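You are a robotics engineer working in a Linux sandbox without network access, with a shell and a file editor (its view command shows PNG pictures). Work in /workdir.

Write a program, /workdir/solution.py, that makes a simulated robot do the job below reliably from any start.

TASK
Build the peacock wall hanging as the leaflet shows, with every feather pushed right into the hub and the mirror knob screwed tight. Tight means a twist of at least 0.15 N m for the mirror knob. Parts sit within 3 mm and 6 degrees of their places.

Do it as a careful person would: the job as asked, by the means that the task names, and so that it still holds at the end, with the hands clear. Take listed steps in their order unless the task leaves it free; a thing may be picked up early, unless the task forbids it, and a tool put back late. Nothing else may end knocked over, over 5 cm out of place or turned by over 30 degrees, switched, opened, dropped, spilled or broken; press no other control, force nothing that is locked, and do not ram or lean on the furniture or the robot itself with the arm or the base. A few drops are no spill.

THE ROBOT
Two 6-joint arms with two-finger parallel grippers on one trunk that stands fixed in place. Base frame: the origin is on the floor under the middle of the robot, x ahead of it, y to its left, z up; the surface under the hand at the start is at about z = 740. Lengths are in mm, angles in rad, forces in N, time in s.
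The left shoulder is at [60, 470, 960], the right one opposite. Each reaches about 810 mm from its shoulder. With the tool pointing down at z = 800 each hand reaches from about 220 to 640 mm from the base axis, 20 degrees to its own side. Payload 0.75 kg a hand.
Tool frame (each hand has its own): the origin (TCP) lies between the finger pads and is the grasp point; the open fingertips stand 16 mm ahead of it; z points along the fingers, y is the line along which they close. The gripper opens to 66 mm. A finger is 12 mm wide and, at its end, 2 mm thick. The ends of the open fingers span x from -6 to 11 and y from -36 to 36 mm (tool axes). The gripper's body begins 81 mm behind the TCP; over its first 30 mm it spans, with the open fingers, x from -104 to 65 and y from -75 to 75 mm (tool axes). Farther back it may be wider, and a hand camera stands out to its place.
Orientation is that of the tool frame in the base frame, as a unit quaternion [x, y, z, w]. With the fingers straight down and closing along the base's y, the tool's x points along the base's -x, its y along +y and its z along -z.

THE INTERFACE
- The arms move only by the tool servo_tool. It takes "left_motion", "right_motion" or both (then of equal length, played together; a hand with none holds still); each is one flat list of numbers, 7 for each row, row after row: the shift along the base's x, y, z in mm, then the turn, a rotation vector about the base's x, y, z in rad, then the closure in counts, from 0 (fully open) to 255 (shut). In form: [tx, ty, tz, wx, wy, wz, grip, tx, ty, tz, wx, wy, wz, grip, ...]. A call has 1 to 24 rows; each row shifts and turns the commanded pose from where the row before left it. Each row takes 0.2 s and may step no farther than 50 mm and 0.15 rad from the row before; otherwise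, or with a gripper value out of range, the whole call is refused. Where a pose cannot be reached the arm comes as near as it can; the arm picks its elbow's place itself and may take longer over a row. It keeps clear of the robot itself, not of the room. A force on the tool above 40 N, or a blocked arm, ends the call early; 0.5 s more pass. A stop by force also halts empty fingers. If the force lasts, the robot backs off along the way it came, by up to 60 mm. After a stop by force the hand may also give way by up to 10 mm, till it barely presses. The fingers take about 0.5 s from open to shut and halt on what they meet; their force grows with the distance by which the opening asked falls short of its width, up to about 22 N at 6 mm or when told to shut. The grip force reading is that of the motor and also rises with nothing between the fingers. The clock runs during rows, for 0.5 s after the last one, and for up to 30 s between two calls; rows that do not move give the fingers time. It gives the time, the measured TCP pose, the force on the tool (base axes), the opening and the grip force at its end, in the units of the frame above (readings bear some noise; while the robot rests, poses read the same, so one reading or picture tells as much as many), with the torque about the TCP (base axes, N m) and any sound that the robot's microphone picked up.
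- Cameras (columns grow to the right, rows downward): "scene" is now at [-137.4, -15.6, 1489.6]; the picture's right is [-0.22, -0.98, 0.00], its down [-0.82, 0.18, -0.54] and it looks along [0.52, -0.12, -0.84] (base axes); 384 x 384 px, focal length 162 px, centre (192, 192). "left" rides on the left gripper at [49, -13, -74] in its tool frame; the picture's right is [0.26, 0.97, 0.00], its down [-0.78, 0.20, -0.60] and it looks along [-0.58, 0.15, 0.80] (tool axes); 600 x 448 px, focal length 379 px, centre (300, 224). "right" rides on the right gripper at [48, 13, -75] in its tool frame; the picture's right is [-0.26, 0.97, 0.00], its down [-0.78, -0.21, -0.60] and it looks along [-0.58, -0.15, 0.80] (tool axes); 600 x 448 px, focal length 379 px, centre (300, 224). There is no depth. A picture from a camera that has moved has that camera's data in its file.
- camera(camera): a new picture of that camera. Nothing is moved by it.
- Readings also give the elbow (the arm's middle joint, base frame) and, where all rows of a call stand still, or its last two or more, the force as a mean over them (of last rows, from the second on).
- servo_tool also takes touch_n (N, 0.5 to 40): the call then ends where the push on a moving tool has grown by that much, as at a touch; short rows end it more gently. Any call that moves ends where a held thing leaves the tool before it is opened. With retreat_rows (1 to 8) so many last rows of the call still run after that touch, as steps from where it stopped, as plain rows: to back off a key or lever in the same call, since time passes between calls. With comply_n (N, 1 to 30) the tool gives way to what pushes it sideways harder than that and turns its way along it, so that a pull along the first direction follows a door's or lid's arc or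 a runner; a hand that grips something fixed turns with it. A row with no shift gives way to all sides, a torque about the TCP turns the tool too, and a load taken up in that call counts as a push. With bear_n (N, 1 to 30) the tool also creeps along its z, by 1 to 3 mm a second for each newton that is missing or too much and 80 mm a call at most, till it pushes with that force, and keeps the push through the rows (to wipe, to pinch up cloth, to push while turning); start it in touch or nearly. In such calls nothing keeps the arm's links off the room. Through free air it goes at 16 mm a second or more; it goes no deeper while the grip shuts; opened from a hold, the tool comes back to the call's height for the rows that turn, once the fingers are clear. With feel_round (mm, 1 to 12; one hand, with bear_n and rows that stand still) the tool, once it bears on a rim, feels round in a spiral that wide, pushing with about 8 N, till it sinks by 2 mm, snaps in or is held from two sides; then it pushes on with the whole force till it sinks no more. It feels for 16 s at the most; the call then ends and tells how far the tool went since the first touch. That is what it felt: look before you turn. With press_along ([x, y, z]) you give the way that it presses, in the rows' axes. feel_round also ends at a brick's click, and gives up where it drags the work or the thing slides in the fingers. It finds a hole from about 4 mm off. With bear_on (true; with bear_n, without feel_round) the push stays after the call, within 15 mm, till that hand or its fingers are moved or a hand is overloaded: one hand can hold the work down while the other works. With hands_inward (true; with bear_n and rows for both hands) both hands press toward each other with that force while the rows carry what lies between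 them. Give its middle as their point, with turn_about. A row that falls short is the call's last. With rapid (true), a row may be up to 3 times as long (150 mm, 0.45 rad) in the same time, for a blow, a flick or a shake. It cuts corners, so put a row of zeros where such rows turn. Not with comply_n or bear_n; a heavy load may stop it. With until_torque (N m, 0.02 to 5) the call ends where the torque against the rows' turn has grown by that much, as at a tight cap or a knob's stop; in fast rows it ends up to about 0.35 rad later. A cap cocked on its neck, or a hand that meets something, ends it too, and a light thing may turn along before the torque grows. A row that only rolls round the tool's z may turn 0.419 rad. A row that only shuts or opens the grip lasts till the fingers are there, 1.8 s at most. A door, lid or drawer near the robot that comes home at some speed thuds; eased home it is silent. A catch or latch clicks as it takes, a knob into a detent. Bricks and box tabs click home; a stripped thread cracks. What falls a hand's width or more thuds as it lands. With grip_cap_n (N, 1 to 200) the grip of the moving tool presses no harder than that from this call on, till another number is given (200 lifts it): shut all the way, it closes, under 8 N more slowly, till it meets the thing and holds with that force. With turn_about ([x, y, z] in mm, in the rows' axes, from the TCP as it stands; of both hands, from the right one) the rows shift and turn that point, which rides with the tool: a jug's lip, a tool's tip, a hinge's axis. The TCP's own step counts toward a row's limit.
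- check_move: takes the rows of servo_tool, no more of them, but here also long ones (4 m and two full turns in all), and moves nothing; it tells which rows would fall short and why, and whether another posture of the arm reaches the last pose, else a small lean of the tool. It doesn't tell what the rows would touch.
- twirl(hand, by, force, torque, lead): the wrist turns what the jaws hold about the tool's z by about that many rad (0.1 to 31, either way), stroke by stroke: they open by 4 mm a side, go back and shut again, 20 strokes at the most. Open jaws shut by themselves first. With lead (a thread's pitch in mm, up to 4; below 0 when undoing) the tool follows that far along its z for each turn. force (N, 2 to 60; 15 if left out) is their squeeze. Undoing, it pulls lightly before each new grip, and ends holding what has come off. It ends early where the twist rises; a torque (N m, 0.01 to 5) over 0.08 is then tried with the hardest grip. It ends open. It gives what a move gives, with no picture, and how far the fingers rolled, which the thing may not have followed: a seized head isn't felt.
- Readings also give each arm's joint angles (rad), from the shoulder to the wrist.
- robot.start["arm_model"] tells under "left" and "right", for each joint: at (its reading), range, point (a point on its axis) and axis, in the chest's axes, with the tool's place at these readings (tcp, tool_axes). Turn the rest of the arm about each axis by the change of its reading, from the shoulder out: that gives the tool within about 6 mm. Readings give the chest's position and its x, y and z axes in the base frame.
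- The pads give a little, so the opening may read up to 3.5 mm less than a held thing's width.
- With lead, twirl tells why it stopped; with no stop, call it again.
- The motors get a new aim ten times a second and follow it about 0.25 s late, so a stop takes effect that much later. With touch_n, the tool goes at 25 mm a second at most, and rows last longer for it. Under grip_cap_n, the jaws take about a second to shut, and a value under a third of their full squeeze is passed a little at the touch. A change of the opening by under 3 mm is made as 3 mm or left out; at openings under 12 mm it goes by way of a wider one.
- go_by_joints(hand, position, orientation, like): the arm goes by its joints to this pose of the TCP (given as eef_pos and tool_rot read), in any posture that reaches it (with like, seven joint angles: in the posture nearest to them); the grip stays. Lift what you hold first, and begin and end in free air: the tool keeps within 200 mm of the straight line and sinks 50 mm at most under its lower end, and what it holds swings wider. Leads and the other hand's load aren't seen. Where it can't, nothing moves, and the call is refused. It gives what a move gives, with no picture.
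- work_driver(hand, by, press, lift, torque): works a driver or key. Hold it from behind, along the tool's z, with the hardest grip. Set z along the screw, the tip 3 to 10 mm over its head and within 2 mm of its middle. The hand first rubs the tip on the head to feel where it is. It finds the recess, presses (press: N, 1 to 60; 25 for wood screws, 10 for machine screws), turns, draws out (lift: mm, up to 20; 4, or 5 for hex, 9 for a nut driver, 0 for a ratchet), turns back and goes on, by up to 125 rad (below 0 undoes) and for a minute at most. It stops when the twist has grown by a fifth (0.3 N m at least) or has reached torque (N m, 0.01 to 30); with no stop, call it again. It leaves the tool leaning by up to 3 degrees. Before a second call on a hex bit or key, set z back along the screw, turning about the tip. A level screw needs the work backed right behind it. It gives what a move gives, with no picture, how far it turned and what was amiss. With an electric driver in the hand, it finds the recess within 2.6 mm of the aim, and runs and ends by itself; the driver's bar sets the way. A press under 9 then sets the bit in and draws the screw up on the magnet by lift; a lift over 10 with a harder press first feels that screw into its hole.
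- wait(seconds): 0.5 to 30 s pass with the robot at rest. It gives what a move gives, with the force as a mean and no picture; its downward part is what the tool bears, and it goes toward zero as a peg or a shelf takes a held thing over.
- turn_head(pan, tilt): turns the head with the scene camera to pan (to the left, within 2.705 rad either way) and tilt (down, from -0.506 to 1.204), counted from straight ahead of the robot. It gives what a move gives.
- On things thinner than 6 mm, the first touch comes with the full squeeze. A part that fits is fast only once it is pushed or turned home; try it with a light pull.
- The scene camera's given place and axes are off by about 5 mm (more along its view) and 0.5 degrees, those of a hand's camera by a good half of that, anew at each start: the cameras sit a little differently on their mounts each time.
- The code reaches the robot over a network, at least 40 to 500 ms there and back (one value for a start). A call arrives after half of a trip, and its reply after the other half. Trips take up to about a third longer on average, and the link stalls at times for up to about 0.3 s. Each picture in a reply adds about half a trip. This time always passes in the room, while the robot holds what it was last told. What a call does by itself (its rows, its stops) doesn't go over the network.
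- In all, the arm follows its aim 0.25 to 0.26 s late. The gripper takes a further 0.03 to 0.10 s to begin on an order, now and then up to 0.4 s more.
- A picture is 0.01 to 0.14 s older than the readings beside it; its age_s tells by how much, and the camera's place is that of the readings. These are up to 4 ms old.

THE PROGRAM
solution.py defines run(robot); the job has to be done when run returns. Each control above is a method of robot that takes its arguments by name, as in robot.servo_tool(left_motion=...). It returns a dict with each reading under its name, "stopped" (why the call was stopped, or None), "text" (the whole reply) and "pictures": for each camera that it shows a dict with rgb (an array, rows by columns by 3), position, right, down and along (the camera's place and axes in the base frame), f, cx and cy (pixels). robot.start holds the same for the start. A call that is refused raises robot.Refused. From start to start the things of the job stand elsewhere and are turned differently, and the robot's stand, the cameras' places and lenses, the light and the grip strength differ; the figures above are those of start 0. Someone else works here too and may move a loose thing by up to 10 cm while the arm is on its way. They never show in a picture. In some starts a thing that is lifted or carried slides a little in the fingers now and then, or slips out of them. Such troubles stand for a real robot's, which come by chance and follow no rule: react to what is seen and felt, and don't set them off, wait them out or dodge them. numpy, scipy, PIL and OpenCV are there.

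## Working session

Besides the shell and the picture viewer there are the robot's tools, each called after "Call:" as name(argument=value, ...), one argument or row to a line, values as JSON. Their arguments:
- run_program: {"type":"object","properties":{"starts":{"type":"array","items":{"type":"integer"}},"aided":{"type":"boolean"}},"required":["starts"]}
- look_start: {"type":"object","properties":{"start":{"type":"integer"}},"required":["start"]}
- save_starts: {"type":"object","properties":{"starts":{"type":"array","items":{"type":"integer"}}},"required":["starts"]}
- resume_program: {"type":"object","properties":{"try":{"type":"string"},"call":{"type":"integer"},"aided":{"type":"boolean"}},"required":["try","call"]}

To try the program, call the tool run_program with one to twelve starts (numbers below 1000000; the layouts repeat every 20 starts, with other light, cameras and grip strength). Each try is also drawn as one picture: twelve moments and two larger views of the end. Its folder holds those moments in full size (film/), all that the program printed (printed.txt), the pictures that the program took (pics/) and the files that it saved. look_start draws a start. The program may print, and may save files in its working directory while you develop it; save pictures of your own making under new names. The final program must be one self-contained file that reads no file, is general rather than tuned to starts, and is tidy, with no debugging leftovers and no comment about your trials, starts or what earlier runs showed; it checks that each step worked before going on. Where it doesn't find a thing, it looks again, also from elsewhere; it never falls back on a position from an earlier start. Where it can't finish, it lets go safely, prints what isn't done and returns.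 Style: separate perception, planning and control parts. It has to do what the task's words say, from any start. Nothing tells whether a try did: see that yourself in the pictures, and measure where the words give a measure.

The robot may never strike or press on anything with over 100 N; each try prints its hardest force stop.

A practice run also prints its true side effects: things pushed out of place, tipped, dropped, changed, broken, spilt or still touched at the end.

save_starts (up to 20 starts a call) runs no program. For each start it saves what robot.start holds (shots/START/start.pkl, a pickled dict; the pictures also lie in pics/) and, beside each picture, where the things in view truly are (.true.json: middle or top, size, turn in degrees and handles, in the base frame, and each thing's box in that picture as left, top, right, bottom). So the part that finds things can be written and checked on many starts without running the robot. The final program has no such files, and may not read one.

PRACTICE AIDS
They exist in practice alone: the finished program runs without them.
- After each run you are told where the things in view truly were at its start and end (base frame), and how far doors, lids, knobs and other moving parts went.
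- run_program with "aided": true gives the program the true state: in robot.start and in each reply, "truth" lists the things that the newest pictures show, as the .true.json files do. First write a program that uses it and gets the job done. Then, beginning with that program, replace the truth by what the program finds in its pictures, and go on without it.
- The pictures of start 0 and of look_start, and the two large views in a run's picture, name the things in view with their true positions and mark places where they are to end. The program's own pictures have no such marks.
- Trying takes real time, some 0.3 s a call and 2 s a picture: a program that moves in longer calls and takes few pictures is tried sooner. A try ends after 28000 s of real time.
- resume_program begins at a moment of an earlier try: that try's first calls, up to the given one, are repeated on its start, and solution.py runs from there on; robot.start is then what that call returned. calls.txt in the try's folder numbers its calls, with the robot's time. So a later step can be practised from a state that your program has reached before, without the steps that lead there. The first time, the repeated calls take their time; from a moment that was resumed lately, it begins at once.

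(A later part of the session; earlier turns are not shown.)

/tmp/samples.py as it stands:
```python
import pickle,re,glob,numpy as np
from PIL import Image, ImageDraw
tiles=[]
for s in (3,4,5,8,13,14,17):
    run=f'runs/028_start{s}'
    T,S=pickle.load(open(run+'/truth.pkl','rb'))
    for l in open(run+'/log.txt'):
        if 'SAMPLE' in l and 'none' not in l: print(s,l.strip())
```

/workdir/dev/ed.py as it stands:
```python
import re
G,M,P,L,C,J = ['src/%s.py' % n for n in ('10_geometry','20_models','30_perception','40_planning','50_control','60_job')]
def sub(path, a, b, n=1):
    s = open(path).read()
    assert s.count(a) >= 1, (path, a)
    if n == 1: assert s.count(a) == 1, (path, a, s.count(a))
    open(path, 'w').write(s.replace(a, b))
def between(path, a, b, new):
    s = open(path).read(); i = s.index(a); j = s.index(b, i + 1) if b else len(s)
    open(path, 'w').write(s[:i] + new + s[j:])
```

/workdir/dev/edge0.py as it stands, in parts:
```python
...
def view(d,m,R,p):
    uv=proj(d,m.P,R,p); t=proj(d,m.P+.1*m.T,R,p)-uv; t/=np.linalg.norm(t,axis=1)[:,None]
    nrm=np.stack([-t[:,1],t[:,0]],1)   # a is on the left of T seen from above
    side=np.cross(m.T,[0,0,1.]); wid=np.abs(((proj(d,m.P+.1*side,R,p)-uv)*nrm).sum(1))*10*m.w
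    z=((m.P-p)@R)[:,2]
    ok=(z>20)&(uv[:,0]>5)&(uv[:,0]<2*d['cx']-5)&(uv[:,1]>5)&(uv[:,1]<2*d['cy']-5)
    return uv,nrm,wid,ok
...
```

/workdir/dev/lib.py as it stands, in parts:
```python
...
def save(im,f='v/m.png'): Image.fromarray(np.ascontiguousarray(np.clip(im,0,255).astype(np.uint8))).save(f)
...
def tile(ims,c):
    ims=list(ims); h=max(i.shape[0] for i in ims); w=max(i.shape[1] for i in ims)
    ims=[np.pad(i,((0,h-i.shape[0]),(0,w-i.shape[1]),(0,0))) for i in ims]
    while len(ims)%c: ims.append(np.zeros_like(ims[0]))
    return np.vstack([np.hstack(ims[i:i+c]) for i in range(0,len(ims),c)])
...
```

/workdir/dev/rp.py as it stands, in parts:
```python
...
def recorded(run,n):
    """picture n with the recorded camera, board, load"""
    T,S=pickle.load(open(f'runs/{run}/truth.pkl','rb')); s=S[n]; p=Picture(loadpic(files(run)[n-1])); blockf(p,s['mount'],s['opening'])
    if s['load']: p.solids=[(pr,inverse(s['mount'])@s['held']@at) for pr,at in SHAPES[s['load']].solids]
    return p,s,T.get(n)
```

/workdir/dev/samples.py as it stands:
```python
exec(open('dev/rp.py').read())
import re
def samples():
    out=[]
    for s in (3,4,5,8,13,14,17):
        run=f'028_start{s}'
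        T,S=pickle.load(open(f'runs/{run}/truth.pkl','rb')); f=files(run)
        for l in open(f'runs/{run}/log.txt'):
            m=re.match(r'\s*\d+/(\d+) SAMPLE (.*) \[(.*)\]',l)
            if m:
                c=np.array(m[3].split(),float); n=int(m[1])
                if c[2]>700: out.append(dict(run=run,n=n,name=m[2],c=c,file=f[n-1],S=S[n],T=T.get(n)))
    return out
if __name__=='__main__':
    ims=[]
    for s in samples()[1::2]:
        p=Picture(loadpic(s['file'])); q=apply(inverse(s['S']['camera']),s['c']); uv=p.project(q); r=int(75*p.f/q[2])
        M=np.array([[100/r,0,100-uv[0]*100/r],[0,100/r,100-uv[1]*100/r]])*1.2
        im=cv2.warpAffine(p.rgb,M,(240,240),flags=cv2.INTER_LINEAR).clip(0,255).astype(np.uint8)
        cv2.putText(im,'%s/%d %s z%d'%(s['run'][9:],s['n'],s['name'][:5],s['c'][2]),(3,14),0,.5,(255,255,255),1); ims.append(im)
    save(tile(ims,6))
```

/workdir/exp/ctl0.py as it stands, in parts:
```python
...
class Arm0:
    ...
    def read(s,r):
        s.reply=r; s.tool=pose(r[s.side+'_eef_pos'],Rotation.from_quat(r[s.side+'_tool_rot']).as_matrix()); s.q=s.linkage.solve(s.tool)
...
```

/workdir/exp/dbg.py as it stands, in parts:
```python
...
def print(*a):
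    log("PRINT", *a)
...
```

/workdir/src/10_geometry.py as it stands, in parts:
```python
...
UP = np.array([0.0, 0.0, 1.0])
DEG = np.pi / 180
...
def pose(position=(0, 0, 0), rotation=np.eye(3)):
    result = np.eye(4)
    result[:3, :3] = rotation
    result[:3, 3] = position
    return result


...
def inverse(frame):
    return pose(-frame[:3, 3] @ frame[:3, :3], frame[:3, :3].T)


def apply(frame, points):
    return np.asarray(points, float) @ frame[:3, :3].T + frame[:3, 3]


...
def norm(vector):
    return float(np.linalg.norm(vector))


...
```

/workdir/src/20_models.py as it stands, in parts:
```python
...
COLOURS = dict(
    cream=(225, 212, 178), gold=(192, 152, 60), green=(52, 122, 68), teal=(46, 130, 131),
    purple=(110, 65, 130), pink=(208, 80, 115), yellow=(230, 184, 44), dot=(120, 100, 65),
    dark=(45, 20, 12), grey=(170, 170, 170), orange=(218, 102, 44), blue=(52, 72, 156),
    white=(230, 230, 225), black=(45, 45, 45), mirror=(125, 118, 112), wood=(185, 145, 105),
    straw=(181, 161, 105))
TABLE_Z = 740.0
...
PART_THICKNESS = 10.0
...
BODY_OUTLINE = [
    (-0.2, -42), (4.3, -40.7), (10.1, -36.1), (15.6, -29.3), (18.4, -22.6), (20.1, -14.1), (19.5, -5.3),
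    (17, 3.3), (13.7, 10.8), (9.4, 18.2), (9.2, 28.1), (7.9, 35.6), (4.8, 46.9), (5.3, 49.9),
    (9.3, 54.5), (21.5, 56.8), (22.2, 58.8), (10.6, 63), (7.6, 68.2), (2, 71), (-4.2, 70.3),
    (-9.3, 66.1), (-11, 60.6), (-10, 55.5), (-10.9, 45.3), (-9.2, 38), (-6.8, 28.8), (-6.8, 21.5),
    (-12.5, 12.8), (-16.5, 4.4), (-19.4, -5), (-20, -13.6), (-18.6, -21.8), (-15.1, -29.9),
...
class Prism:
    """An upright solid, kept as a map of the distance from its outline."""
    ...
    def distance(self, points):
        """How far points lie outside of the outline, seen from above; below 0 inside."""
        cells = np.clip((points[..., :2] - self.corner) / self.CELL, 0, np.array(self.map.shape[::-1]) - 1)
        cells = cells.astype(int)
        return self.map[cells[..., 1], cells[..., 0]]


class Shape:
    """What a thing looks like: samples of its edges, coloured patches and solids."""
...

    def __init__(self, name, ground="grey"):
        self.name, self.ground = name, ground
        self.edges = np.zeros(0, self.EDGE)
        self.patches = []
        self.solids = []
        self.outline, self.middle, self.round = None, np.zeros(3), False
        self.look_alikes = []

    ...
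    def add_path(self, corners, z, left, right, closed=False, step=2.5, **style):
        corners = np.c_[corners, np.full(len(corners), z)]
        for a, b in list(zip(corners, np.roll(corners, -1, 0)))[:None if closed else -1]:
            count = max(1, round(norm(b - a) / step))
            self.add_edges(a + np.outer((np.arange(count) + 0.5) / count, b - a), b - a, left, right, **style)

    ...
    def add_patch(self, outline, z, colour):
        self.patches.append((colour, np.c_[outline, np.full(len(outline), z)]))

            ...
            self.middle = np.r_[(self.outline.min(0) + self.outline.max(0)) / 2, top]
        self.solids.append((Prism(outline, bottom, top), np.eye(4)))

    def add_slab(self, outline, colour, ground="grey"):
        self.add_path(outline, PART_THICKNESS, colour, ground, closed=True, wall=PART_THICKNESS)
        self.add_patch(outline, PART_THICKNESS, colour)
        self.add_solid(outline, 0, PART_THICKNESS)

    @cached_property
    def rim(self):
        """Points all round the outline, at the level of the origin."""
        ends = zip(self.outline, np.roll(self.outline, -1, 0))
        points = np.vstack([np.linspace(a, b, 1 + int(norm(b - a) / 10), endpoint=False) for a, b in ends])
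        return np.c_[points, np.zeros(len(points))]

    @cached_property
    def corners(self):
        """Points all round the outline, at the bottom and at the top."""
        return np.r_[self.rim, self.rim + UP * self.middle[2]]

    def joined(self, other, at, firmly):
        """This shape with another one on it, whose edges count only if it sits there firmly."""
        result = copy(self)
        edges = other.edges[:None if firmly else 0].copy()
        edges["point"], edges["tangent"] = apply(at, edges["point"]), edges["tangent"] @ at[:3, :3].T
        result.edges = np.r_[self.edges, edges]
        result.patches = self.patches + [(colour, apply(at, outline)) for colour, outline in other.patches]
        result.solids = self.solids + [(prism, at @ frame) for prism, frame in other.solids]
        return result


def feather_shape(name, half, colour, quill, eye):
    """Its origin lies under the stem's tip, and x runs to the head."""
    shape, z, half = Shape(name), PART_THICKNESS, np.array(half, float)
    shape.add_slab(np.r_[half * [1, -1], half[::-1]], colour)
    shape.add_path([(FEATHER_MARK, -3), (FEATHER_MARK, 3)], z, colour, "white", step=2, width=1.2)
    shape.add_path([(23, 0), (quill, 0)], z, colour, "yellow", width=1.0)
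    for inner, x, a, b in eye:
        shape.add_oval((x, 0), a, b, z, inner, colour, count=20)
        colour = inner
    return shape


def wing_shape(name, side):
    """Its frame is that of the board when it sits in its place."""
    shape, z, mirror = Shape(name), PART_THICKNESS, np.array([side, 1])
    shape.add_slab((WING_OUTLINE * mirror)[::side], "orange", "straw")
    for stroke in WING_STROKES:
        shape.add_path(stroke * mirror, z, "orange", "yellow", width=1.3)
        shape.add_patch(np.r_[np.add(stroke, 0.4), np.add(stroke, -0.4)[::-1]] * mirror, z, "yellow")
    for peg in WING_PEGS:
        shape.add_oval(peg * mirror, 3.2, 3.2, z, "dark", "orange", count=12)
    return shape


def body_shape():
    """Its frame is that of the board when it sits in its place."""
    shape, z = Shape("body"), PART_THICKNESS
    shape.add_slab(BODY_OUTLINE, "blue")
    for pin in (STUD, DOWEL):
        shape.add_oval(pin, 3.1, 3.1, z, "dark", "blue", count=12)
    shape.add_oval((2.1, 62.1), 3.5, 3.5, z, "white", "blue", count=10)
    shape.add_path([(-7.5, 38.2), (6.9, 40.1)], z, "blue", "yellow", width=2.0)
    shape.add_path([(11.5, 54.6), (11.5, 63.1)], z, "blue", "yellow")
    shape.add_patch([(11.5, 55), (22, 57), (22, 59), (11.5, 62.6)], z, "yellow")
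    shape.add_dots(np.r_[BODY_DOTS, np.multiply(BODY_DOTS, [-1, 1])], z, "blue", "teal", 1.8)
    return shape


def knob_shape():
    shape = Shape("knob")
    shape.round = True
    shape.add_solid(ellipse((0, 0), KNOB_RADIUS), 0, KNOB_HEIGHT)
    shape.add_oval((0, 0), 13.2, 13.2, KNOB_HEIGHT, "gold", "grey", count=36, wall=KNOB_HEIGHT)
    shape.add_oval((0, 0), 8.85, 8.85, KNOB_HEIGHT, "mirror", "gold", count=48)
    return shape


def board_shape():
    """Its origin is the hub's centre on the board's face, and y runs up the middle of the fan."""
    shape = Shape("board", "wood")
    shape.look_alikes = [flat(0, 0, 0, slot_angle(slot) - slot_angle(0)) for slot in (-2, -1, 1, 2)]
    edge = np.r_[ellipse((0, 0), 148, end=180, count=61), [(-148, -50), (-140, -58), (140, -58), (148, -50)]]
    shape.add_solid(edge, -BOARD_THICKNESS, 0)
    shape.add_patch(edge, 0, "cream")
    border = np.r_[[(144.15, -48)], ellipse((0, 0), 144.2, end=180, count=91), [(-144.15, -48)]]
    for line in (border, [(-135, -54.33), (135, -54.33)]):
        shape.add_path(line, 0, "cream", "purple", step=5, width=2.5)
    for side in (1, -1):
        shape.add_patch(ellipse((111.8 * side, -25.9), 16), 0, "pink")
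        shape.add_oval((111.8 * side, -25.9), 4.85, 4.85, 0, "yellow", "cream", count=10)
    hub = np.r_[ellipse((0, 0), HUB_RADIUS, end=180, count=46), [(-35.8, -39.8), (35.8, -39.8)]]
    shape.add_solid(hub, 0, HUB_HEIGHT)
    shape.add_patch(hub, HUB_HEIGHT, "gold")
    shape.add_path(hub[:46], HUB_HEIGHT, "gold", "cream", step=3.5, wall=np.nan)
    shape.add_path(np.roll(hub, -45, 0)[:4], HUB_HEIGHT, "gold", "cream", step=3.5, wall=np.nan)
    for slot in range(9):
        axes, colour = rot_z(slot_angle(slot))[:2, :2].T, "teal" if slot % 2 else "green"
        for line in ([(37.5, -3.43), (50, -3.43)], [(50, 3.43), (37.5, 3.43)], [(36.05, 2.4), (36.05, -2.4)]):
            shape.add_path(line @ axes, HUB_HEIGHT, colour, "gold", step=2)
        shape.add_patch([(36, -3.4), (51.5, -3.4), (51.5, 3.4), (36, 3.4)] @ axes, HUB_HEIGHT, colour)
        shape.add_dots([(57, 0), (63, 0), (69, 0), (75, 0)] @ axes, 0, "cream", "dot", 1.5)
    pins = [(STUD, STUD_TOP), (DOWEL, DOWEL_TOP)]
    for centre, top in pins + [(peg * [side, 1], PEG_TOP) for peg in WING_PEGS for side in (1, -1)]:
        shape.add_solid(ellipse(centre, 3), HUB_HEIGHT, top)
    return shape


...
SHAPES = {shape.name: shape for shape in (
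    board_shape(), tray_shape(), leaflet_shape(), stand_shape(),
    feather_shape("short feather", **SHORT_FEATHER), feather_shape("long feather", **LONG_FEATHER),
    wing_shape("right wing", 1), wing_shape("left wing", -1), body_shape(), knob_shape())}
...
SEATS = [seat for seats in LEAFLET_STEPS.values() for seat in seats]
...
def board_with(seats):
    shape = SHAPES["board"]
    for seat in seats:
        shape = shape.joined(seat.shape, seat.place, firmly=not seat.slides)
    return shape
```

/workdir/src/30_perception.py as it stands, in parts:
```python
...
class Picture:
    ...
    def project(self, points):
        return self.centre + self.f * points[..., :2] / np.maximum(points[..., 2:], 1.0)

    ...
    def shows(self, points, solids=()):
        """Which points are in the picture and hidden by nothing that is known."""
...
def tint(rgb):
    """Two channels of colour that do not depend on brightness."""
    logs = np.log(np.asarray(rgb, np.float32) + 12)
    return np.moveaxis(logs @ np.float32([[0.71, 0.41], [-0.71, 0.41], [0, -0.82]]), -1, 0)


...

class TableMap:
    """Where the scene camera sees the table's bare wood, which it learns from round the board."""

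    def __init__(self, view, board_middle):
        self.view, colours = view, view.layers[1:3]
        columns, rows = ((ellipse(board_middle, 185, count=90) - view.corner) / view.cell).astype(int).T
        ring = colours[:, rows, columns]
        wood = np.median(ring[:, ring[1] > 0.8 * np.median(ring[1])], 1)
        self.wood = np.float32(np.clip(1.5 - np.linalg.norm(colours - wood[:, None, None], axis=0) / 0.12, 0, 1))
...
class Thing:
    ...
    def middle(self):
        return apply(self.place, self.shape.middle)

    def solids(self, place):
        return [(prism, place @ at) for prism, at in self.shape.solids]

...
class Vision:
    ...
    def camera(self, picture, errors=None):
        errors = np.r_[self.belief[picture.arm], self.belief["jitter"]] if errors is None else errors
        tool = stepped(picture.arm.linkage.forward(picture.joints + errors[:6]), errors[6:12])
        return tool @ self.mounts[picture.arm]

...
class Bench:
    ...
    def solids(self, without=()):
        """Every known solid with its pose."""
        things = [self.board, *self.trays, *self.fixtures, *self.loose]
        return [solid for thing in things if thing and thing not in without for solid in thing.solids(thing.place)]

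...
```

```bash
cd /workdir && cat > /tmp/e.py <<'E'
exec(open('dev/ed.py').read())
sub(M,'''    def joined(self, other, at, firmly):''','''    @cached_property
    def skin(self):
        """Samples of a part's whole surface: their points, their outward areas and their colours' numbers."""
        prism, names, step = self.solids[0][0], list(COLOURS), 3.5
        ticks = (np.arange(-20, 21) * step + middle for middle in self.middle[:2])
        face = np.array([(x, y, prism.top) for x, y in product(*ticks)])
        face = face[prism.distance(face) < -0.3]
        paint = np.full(len(face), names.index(self.colour))
        for colour, outline in self.patches:
            paint[Prism(outline[:, :2], 0, 0).distance(face) < 0] = names.index(colour)
        samples = [(point, UP * step ** 2, colour) for point, colour in zip(face, paint)]
        samples += [(point * (1, 1, 0), -UP * step ** 2, names.index(self.back)) for point in face]
        for a, b, share in ((a, b, share) for a, b in zip(self.rim, np.roll(self.rim, -1, 0)) for share in (1, 3, 5)):
            samples.append((a + (b - a) * share / 6 + UP * prism.top * share / 6, np.cross(b - a, UP) * prism.top / 3,
                            names.index(self.colour)))
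        return [np.array(column) for column in zip(*samples)]

    def joined(self, other, at, firmly):''')
sub(M,'''    def __init__(self, name, ground="grey"):
        self.name, self.ground = name, ground
''','''    def __init__(self, name, colour=None, back="wood", ground="grey"):
        self.name, self.colour, self.back, self.ground = name, colour, back, ground
''')
sub(M,'Shape("board", "wood")','Shape("board", ground="wood")')
sub(M,'''    def add_slab(self, outline, colour, ground="grey"):
        self.add_path(outline, PART_THICKNESS, colour, ground, closed=True, wall=PART_THICKNESS)
        self.add_patch(outline, PART_THICKNESS, colour)''','''    def add_slab(self, outline, ground="grey"):
        self.add_path(outline, PART_THICKNESS, self.colour, ground, closed=True, wall=PART_THICKNESS)
        self.add_patch(outline, PART_THICKNESS, self.colour)''')
sub(M,'shape, z, half = Shape(name), PART','shape, z, half = Shape(name, colour), PART')
sub(M,'half[::-1]], colour)','half[::-1]])')
sub(M,'shape, z, mirror = Shape(name), PART','shape, z, mirror = Shape(name, "orange"), PART')
sub(M,'[::side], "orange", "straw")','[::side], "straw")')
sub(M,'Shape("body"), PART','Shape("body", "blue"), PART')
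sub(M,'add_slab(BODY_OUTLINE, "blue")','add_slab(BODY_OUTLINE)')
sub(M,'Shape("knob")','Shape("knob", "gold", "gold")')
sub(P,'''class TableMap:''','''class Clues:
    """For each colour, how much more each pixel looks like it than like what is known to be there."""
    PLAIN = ("grey", "cream", "wood")
    SHRINK = 2

    def __init__(self, picture, camera, things):
        self.picture, self.camera = picture, camera
        size = np.array(picture.blocked.shape[::-1]) // self.SHRINK
        seen, unlike = tint(cv2.resize(picture.rgb, size, interpolation=cv2.INTER_AREA)), {}
        for colour, rgb in COLOURS.items():
            wanted = tint(rgb)
            depth = np.clip(np.tensordot(wanted, seen, 1) / (wanted @ wanted + 1e-6), 0.7, 1.3)
            unlike[colour] = np.linalg.norm(seen - depth * wanted[:, None, None], axis=0)
        known = np.min([unlike[colour] for colour in self.PLAIN], 0)
        for thing in things:
            frame = inverse(camera) @ thing.place
            for colour, outline in thing.shape.patches:
                mask = np.zeros(known.shape, np.uint8)
                for points in (apply(frame, outline - UP * below) for below in (0, 5, 10)):
                    if points[:, 2].min() > 20:
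                        corners = [np.int32(picture.project(points) / self.SHRINK)]
                        cv2.polylines(cv2.fillPoly(mask, corners, 1), corners, True, 1, 7)
                known = np.where(mask, np.minimum(known, unlike[colour]), known)
        gains = np.clip(np.minimum(known, 0.5) - np.array(list(unlike.values())), -0.25, 0.25) * 4
        gains[:, picture.blocked[::self.SHRINK, ::self.SHRINK] > 0] = 0
        self.gains = np.pad(np.float32([cv2.blur(gain, (3, 3)) for gain in gains]), ((0, 0), (1, 1), (1, 1)))

    def gain(self, points, colours):
        """At points in the camera's frame, from -1 to 1, and 0 where nothing shows."""
        pixels = np.clip(self.picture.project(points) / self.SHRINK + 1, 0, np.array(self.gains.shape[:0:-1]) - 1)
        return self.gains[(colours, *np.moveaxis(pixels.astype(int), -1, 0)[::-1])]

    def support(self, shape, places):
        """For each of many poses of a part, the area in square mm that it would explain."""
        points, areas, colours = shape.skin
        frames = inverse(self.camera) @ places
        rays = points @ frames[:, :3, :3].transpose(0, 2, 1) + frames[:, None, :3, 3]
        facing = -np.einsum("npk,npk->np", areas @ frames[:, :3, :3].transpose(0, 2, 1), rays)
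        height = self.camera[2, 3] - TABLE_Z
        return (np.maximum(facing, 0) * height ** 2 / np.maximum(rays[..., 2], 40) ** 3 * self.gain(rays, colours)).sum(1)


def find_tumbled(views, shape, spots):
    """The pose of a part, lying any way up near some spots, that explains the most of several views; and how much."""
    random, centre = np.random.default_rng(0), shape.middle - UP * shape.middle[2] / 2

    def poses(turns, middles):
        places = np.tile(np.eye(4), (len(middles), 1, 1))
        places[:, :3, :3], places[:, :3, 3] = turns.as_matrix(), middles - turns.apply(centre)
        places[:, 2, 3] += np.maximum(TABLE_Z - 1 - (places[:, 2, :3] @ shape.corners.T).min(1) - places[:, 2, 3], 0)
        return places

    def jiggled(places, size):
        noise = random.normal(size=(len(places), 6)) * size * random.uniform(0.1, 1, (len(places), 1)) ** 2
        turns = Rotation.from_rotvec(noise[:, 3:] / 25) * Rotation.from_matrix(places[:, :3, :3])
        return poses(turns, places[:, :3, :3] @ centre + places[:, :3, 3] + noise[:, :3])

    def support(places):
        return np.mean([view.support(shape, places) for view in views], 0)

    count = 4000
    rolls = np.arange(count) % 4 * np.pi / 2
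    turns = Rotation.from_euler("zxz", np.c_[random.uniform(-4, 4, count) * (np.ptp(shape.outline[:, 1]) > 35), rolls, random.uniform(-np.pi, np.pi, count)])
    at = shape.rim[random.integers(len(shape.rim), size=count)] + UP * centre[2]
    places = poses(turns, spots[random.integers(len(spots), size=count)] - turns.apply(at - centre))
    scores = support(places)
    places = places[np.concatenate([np.argsort(-scores[roll::4])[:12] * 4 + roll for roll in range(4)])]
    for size, keep in zip(np.geomspace(10, 1.5, 40), np.geomspace(48, 3, 40).astype(int)):
        brood = np.stack([places, *np.split(jiggled(np.tile(places, (480 // len(places), 1, 1)), size), 480 // len(places))])
        scores = support(brood.reshape(-1, 4, 4)).reshape(brood.shape[:2])
        places = brood[scores.argmax(0), np.arange(len(places))][np.argsort(-scores.max(0))[:keep]]
    return places[0], scores.max()


class TableMap:''')
E
python3 /tmp/e.py; cat > dev/t_tumble.py <<'E'
exec(open('dev/samples.py').read().split("if __name__")[0])
class K:
    def __init__(s,shape,place): s.shape,s.place=shape,place
def view_of(run,n):
    p,s,t=recorded(run,n); things=[K(board_with(tuple(SEATS[i] for i in s['filled'])),s['board'])]+[K(SHAPES[a],b) for a,b in s['loose']]
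    return Clues(p,s['camera'],things)
def overlay(v,shape,place,c,size=200,what=None):
    p=v.picture; q=apply(inverse(v.camera),c); uv=p.project(q); r=int(70*p.f/q[2]); k=size/2/r
    M=np.array([[k,0,size/2-uv[0]*k],[0,k,size/2-uv[1]*k]])
    src=p.rgb if what is None else np.dstack([cv2.resize(v.gains[list(COLOURS).index(what),1:-1,1:-1],None,fx=2,fy=2)*127+127]*3)
    im=cv2.warpAffine(src,M,(size,size),flags=cv2.INTER_LINEAR).clip(0,255).astype(np.uint8)
    for z,col in((0,(0,255,255)),(shape.middle[2],(255,0,255))):
        pts=p.project(apply(inverse(v.camera)@place,shape.rim+UP*z))@M[:,:2].T+M[:,2]
        cv2.polylines(im,[np.int32(pts*16)],True,col,1,cv2.LINE_AA,4)
    return im
if __name__=='__main__':
    S=samples(); ims=[]
    for a,b in list(zip(S[::2],S[1::2]))[eval(sys.argv[1]):eval(sys.argv[2])]:
        t0=time.time(); views=[view_of(x['run'],x['n']) for x in (a,b)]; sh=SHAPES[a['name']]
        g=np.array([(x,y,z) for x in np.arange(-70,71,3.) for y in np.arange(-70,71,3.) for z in (745,752,759,766,773)])+a['c']*(1,1,0)
        ci=list(COLOURS).index(sh.colour); e=np.mean([v.gain(apply(inverse(v.camera),g),np.full(len(g),ci)) for v in views],0)
        spots=g[np.argsort(-e)[:150]]
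        place,score=find_tumbled(views,sh,spots); c=apply(place,sh.middle-UP*sh.middle[2]/2)
        print(a['run'][9:],b['n'],sh.name,'score %.0f'%score,'tilt %.0f'%(np.arccos(place[2,2])/DEG),'low %.1f'%apply(place,sh.corners)[:,2].min(),(c-a['c']).round(),'%.1fs'%(time.time()-t0))
        ims+=[overlay(v,sh,place,a['c']) for v in views]
        cv2.putText(ims[-2],'%s/%d'%(a['run'][9:],b['n']),(3,14),0,.5,(255,255,255),1)
    save(tile(ims,8))
E
python3 dev/t_tumble.py 0 36
```

```text
3 34 short feather score 0 tilt 129 low 761.9 [ -4. 143.  25.] 0.7s
3 44 short feather score 375 tilt 83 low 740.8 [-2. -1.  3.] 0.7s
3 97 long feather score 561 tilt 1 low 740.7 [-2.  1.  1.] 1.1s
4 93 long feather score 473 tilt 6 low 739.5 [0. 0. 3.] 1.1s
4 137 long feather score 731 tilt 89 low 739.5 [-1.  1.  0.] 1.1s
4 143 right wing score 1567 tilt 15 low 755.5 [-2.  0.  2.] 1.2s
4 149 left wing score 932 tilt 9 low 752.7 [42. 83. 18.] 1.2s
5 68 short feather score 388 tilt 75 low 742.2 [ 1.  2. -2.] 0.7s
5 129 long feather score 491 tilt 1 low 760.5 [ 0. -1.  1.] 1.1s
5 156 body score 2106 tilt 29 low 751.9 [-1. -1.  1.] 1.8s
8 46 short feather score 0 tilt 85 low 739.0 [-104.   26.    5.] 0.7s
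8 52 short feather score 0 tilt 11 low 751.0 [-94. -23.  17.] 0.7s
8 66 long feather score 533 tilt 84 low 752.1 [ 9. -5.  2.] 1.1s
8 93 long feather score 0 tilt 0 low 768.0 [-110.  -17.   18.] 1.1s
13 58 short feather score 0 tilt 132 low 747.6 [-56.  98.  17.] 0.6s
13 64 long feather score 881 tilt 100 low 742.7 [-9.  2.  0.] 1.1s
13 117 right wing score 1440 tilt 5 low 762.2 [-9.  3.  0.] 1.1s
13 132 body score 2046 tilt 18 low 739.0 [-5.  5.  0.] 1.7s
13 138 knob score 157 tilt 89 low 739.4 [-2.  1.  1.] 0.5s
14 28 short feather score 139 tilt 24 low 748.6 [ 0. -2. -0.] 0.6s
14 125 long feather score 673 tilt 7 low 743.6 [ 2.  0. -2.] 1.0s
14 257 right wing score 1530 tilt 20 low 739.2 [ 3. -2. -0.] 1.0s
14 264 left wing score 1538 tilt 17 low 764.7 [ 2. -3.  1.] 1.1s
14 274 body score 1932 tilt 5 low 749.5 [ 1. -3.  2.] 1.6s
17 36 short feather score 0 tilt 0 low 740.0 [-98. -18.  -7.] 0.6s
17 74 long feather score 4 tilt 124 low 751.4 [-115.  -93.   32.] 1.1s
17 80 long feather score 447 tilt 29 low 740.8 [ 5. -2.  2.] 1.0s
17 87 long feather score 0 tilt 74 low 740.6 [-84. -90.  30.] 1.1s
17 93 long feather score 383 tilt 18 low 744.4 [ 4. -2.  3.] 1.0s
17 103 long feather score 614 tilt 59 low 739.0 [1. 2. 3.] 1.1s
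```

View /workdir/v/m.png

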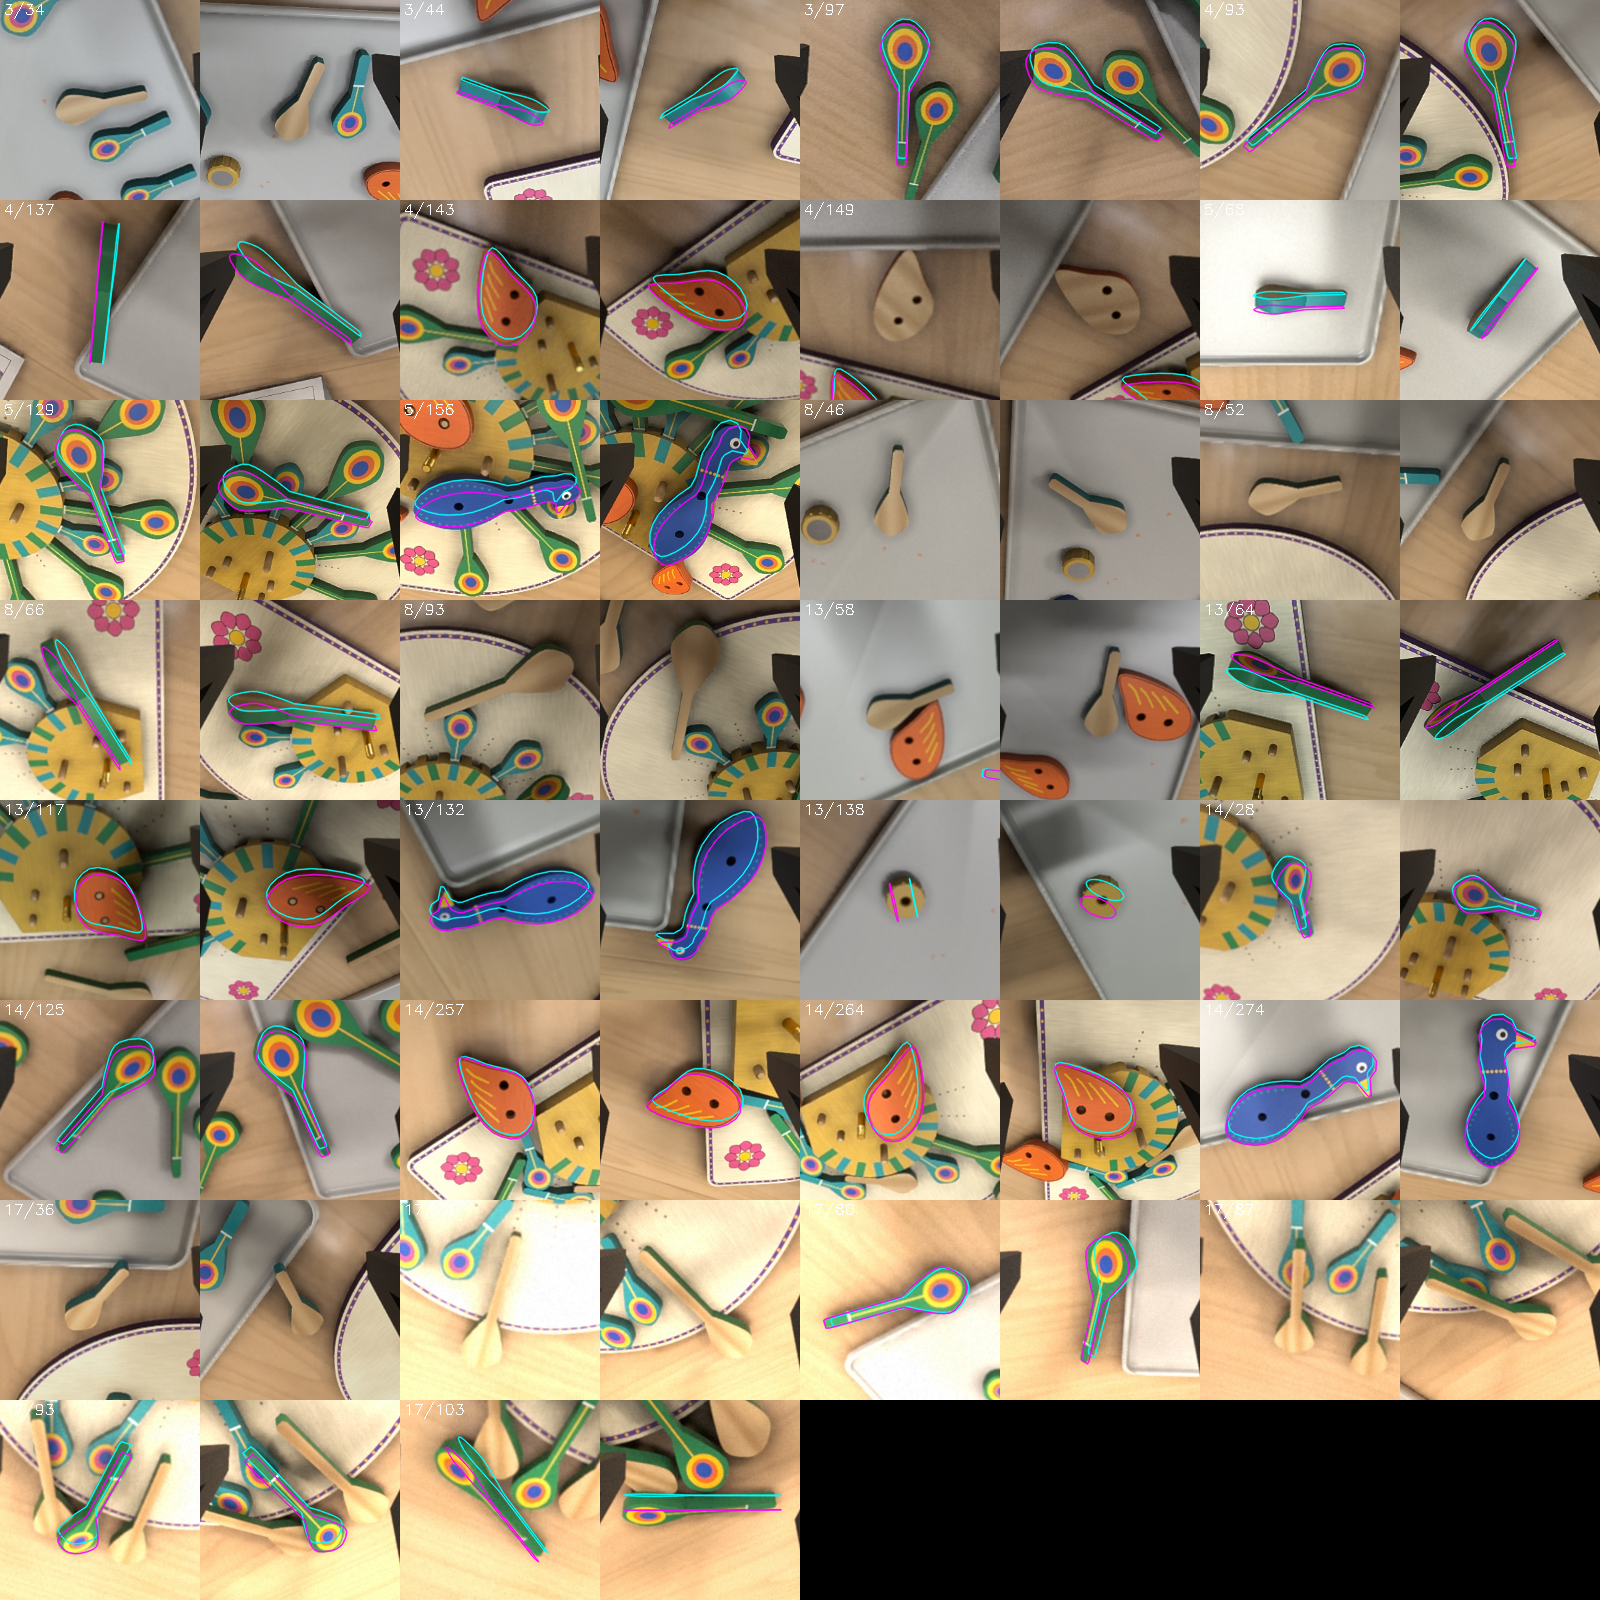

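```bash
cd /workdir && cat > /tmp/a.py <<'E'
exec(open('dev/t_tumble.py').read().split("if __name__=='__main__':\n    S=")[0])
S=samples(); ims=[]
for x in S[1::2]:
    if (x['run'][9:],x['n']) in (('3',34),('4',149),('8',46),('8',52),('8',93),('13',58),('17',36),('17',74),('13',138)):
        v=view_of(x['run'],x['n']); sh=SHAPES[x['name']]; far=pose((0,0,0))
        ims.append(overlay(v,sh,far,x['c'],170)); ims.append(overlay(v,sh,far,x['c'],170,sh.colour))
        p=v.picture; uv=p.project(apply(inverse(v.camera),x['c'])).astype(int); r=p.rgb[max(uv[1]-70,0):uv[1]+70,max(uv[0]-70,0):uv[0]+70].reshape(-1,3)
        d=r[np.argsort(r.sum(1))[100:300]].mean(0); c=p.rgb[uv[1]-2:uv[1]+3,uv[0]-2:uv[0]+3].mean((0,1))
        print(x['run'],x['name'],'dark',d.round(),tint(d),'centre',c.round(),tint(c),'median',np.median(r,0),tint(np.median(r,0)))
save(tile(ims,6))
for k in ('teal','green','orange','gold','wood','cream'): print(k,[tint(np.array(COLOURS[k])*s) for s in (1,.5,.25)])
E
python3 /tmp/a.py
```

```text
028_start3 short feather dark [23. 36. 35.] [-0.23 -0.12] centre [180. 158. 129.] [0.09 0.21] median [155. 153. 149.] [0.01 0.03]
028_start4 left wing dark [35. 15.  6.] [0.39 0.58] centre [132. 108.  79.] [0.13 0.3 ] median [121.  96.  72.] [0.15 0.29]
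028_start8 short feather dark [26. 46. 44.] [-0.29 -0.15] centre [24. 50. 49.] [-0.37 -0.21] median [147. 138. 130.] [0.04 0.07]
028_start8 short feather dark [26. 15. 21.] [ 0.23 -0.02] centre [95. 78. 62.] [0.12 0.23] median [122. 100.  77.] [0.13 0.26]
028_start8 long feather dark [26. 27. 25.] [-0.04  0.03] centre [121. 112.  94.] [0.05 0.16] median [132. 119.  97.] [0.07 0.19]
028_start13 short feather dark [34. 34. 30.] [0.01 0.08] centre [140. 117.  89.] [0.11 0.27] median [132. 119. 113.] [0.07 0.08]
028_start13 knob dark [59. 51. 32.] [0.09 0.33] centre [35. 25.  4.] [0.18 0.77] median [151. 148. 143.] [0.01 0.03]
028_start17 short feather dark [45. 36. 36.] [0.13 0.07] centre [143. 120.  86.] [0.12 0.31] median [137. 116.  88.] [0.11 0.26]
028_start17 long feather dark [68. 92. 63.] [-0.18  0.16] centre [ 83. 109.  69.] [-0.17  0.23] median [251. 217. 167.] [0.1  0.26]
teal [array([-0.64, -0.37], dtype=float32), array([-0.56, -0.33], dtype=float32), array([-0.45, -0.27], dtype=float32)]
green [array([-0.52,  0.12], dtype=float32), array([-0.46,  0.11], dtype=float32), array([-0.38,  0.1 ], dtype=float32)]
orange [array([0.5 , 0.87], dtype=float32), array([0.46, 0.77], dtype=float32), array([0.41, 0.64], dtype=float32)]
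gold [array([0.15, 0.76], dtype=float32), array([0.15, 0.69], dtype=float32), array([0.13, 0.58], dtype=float32)]
wood [array([0.16, 0.33], dtype=float32), array([0.15, 0.31], dtype=float32), array([0.13, 0.27], dtype=float32)]
cream [array([0.04, 0.16], dtype=float32), array([0.04, 0.15], dtype=float32), array([0.03, 0.13], dtype=float32)]
```

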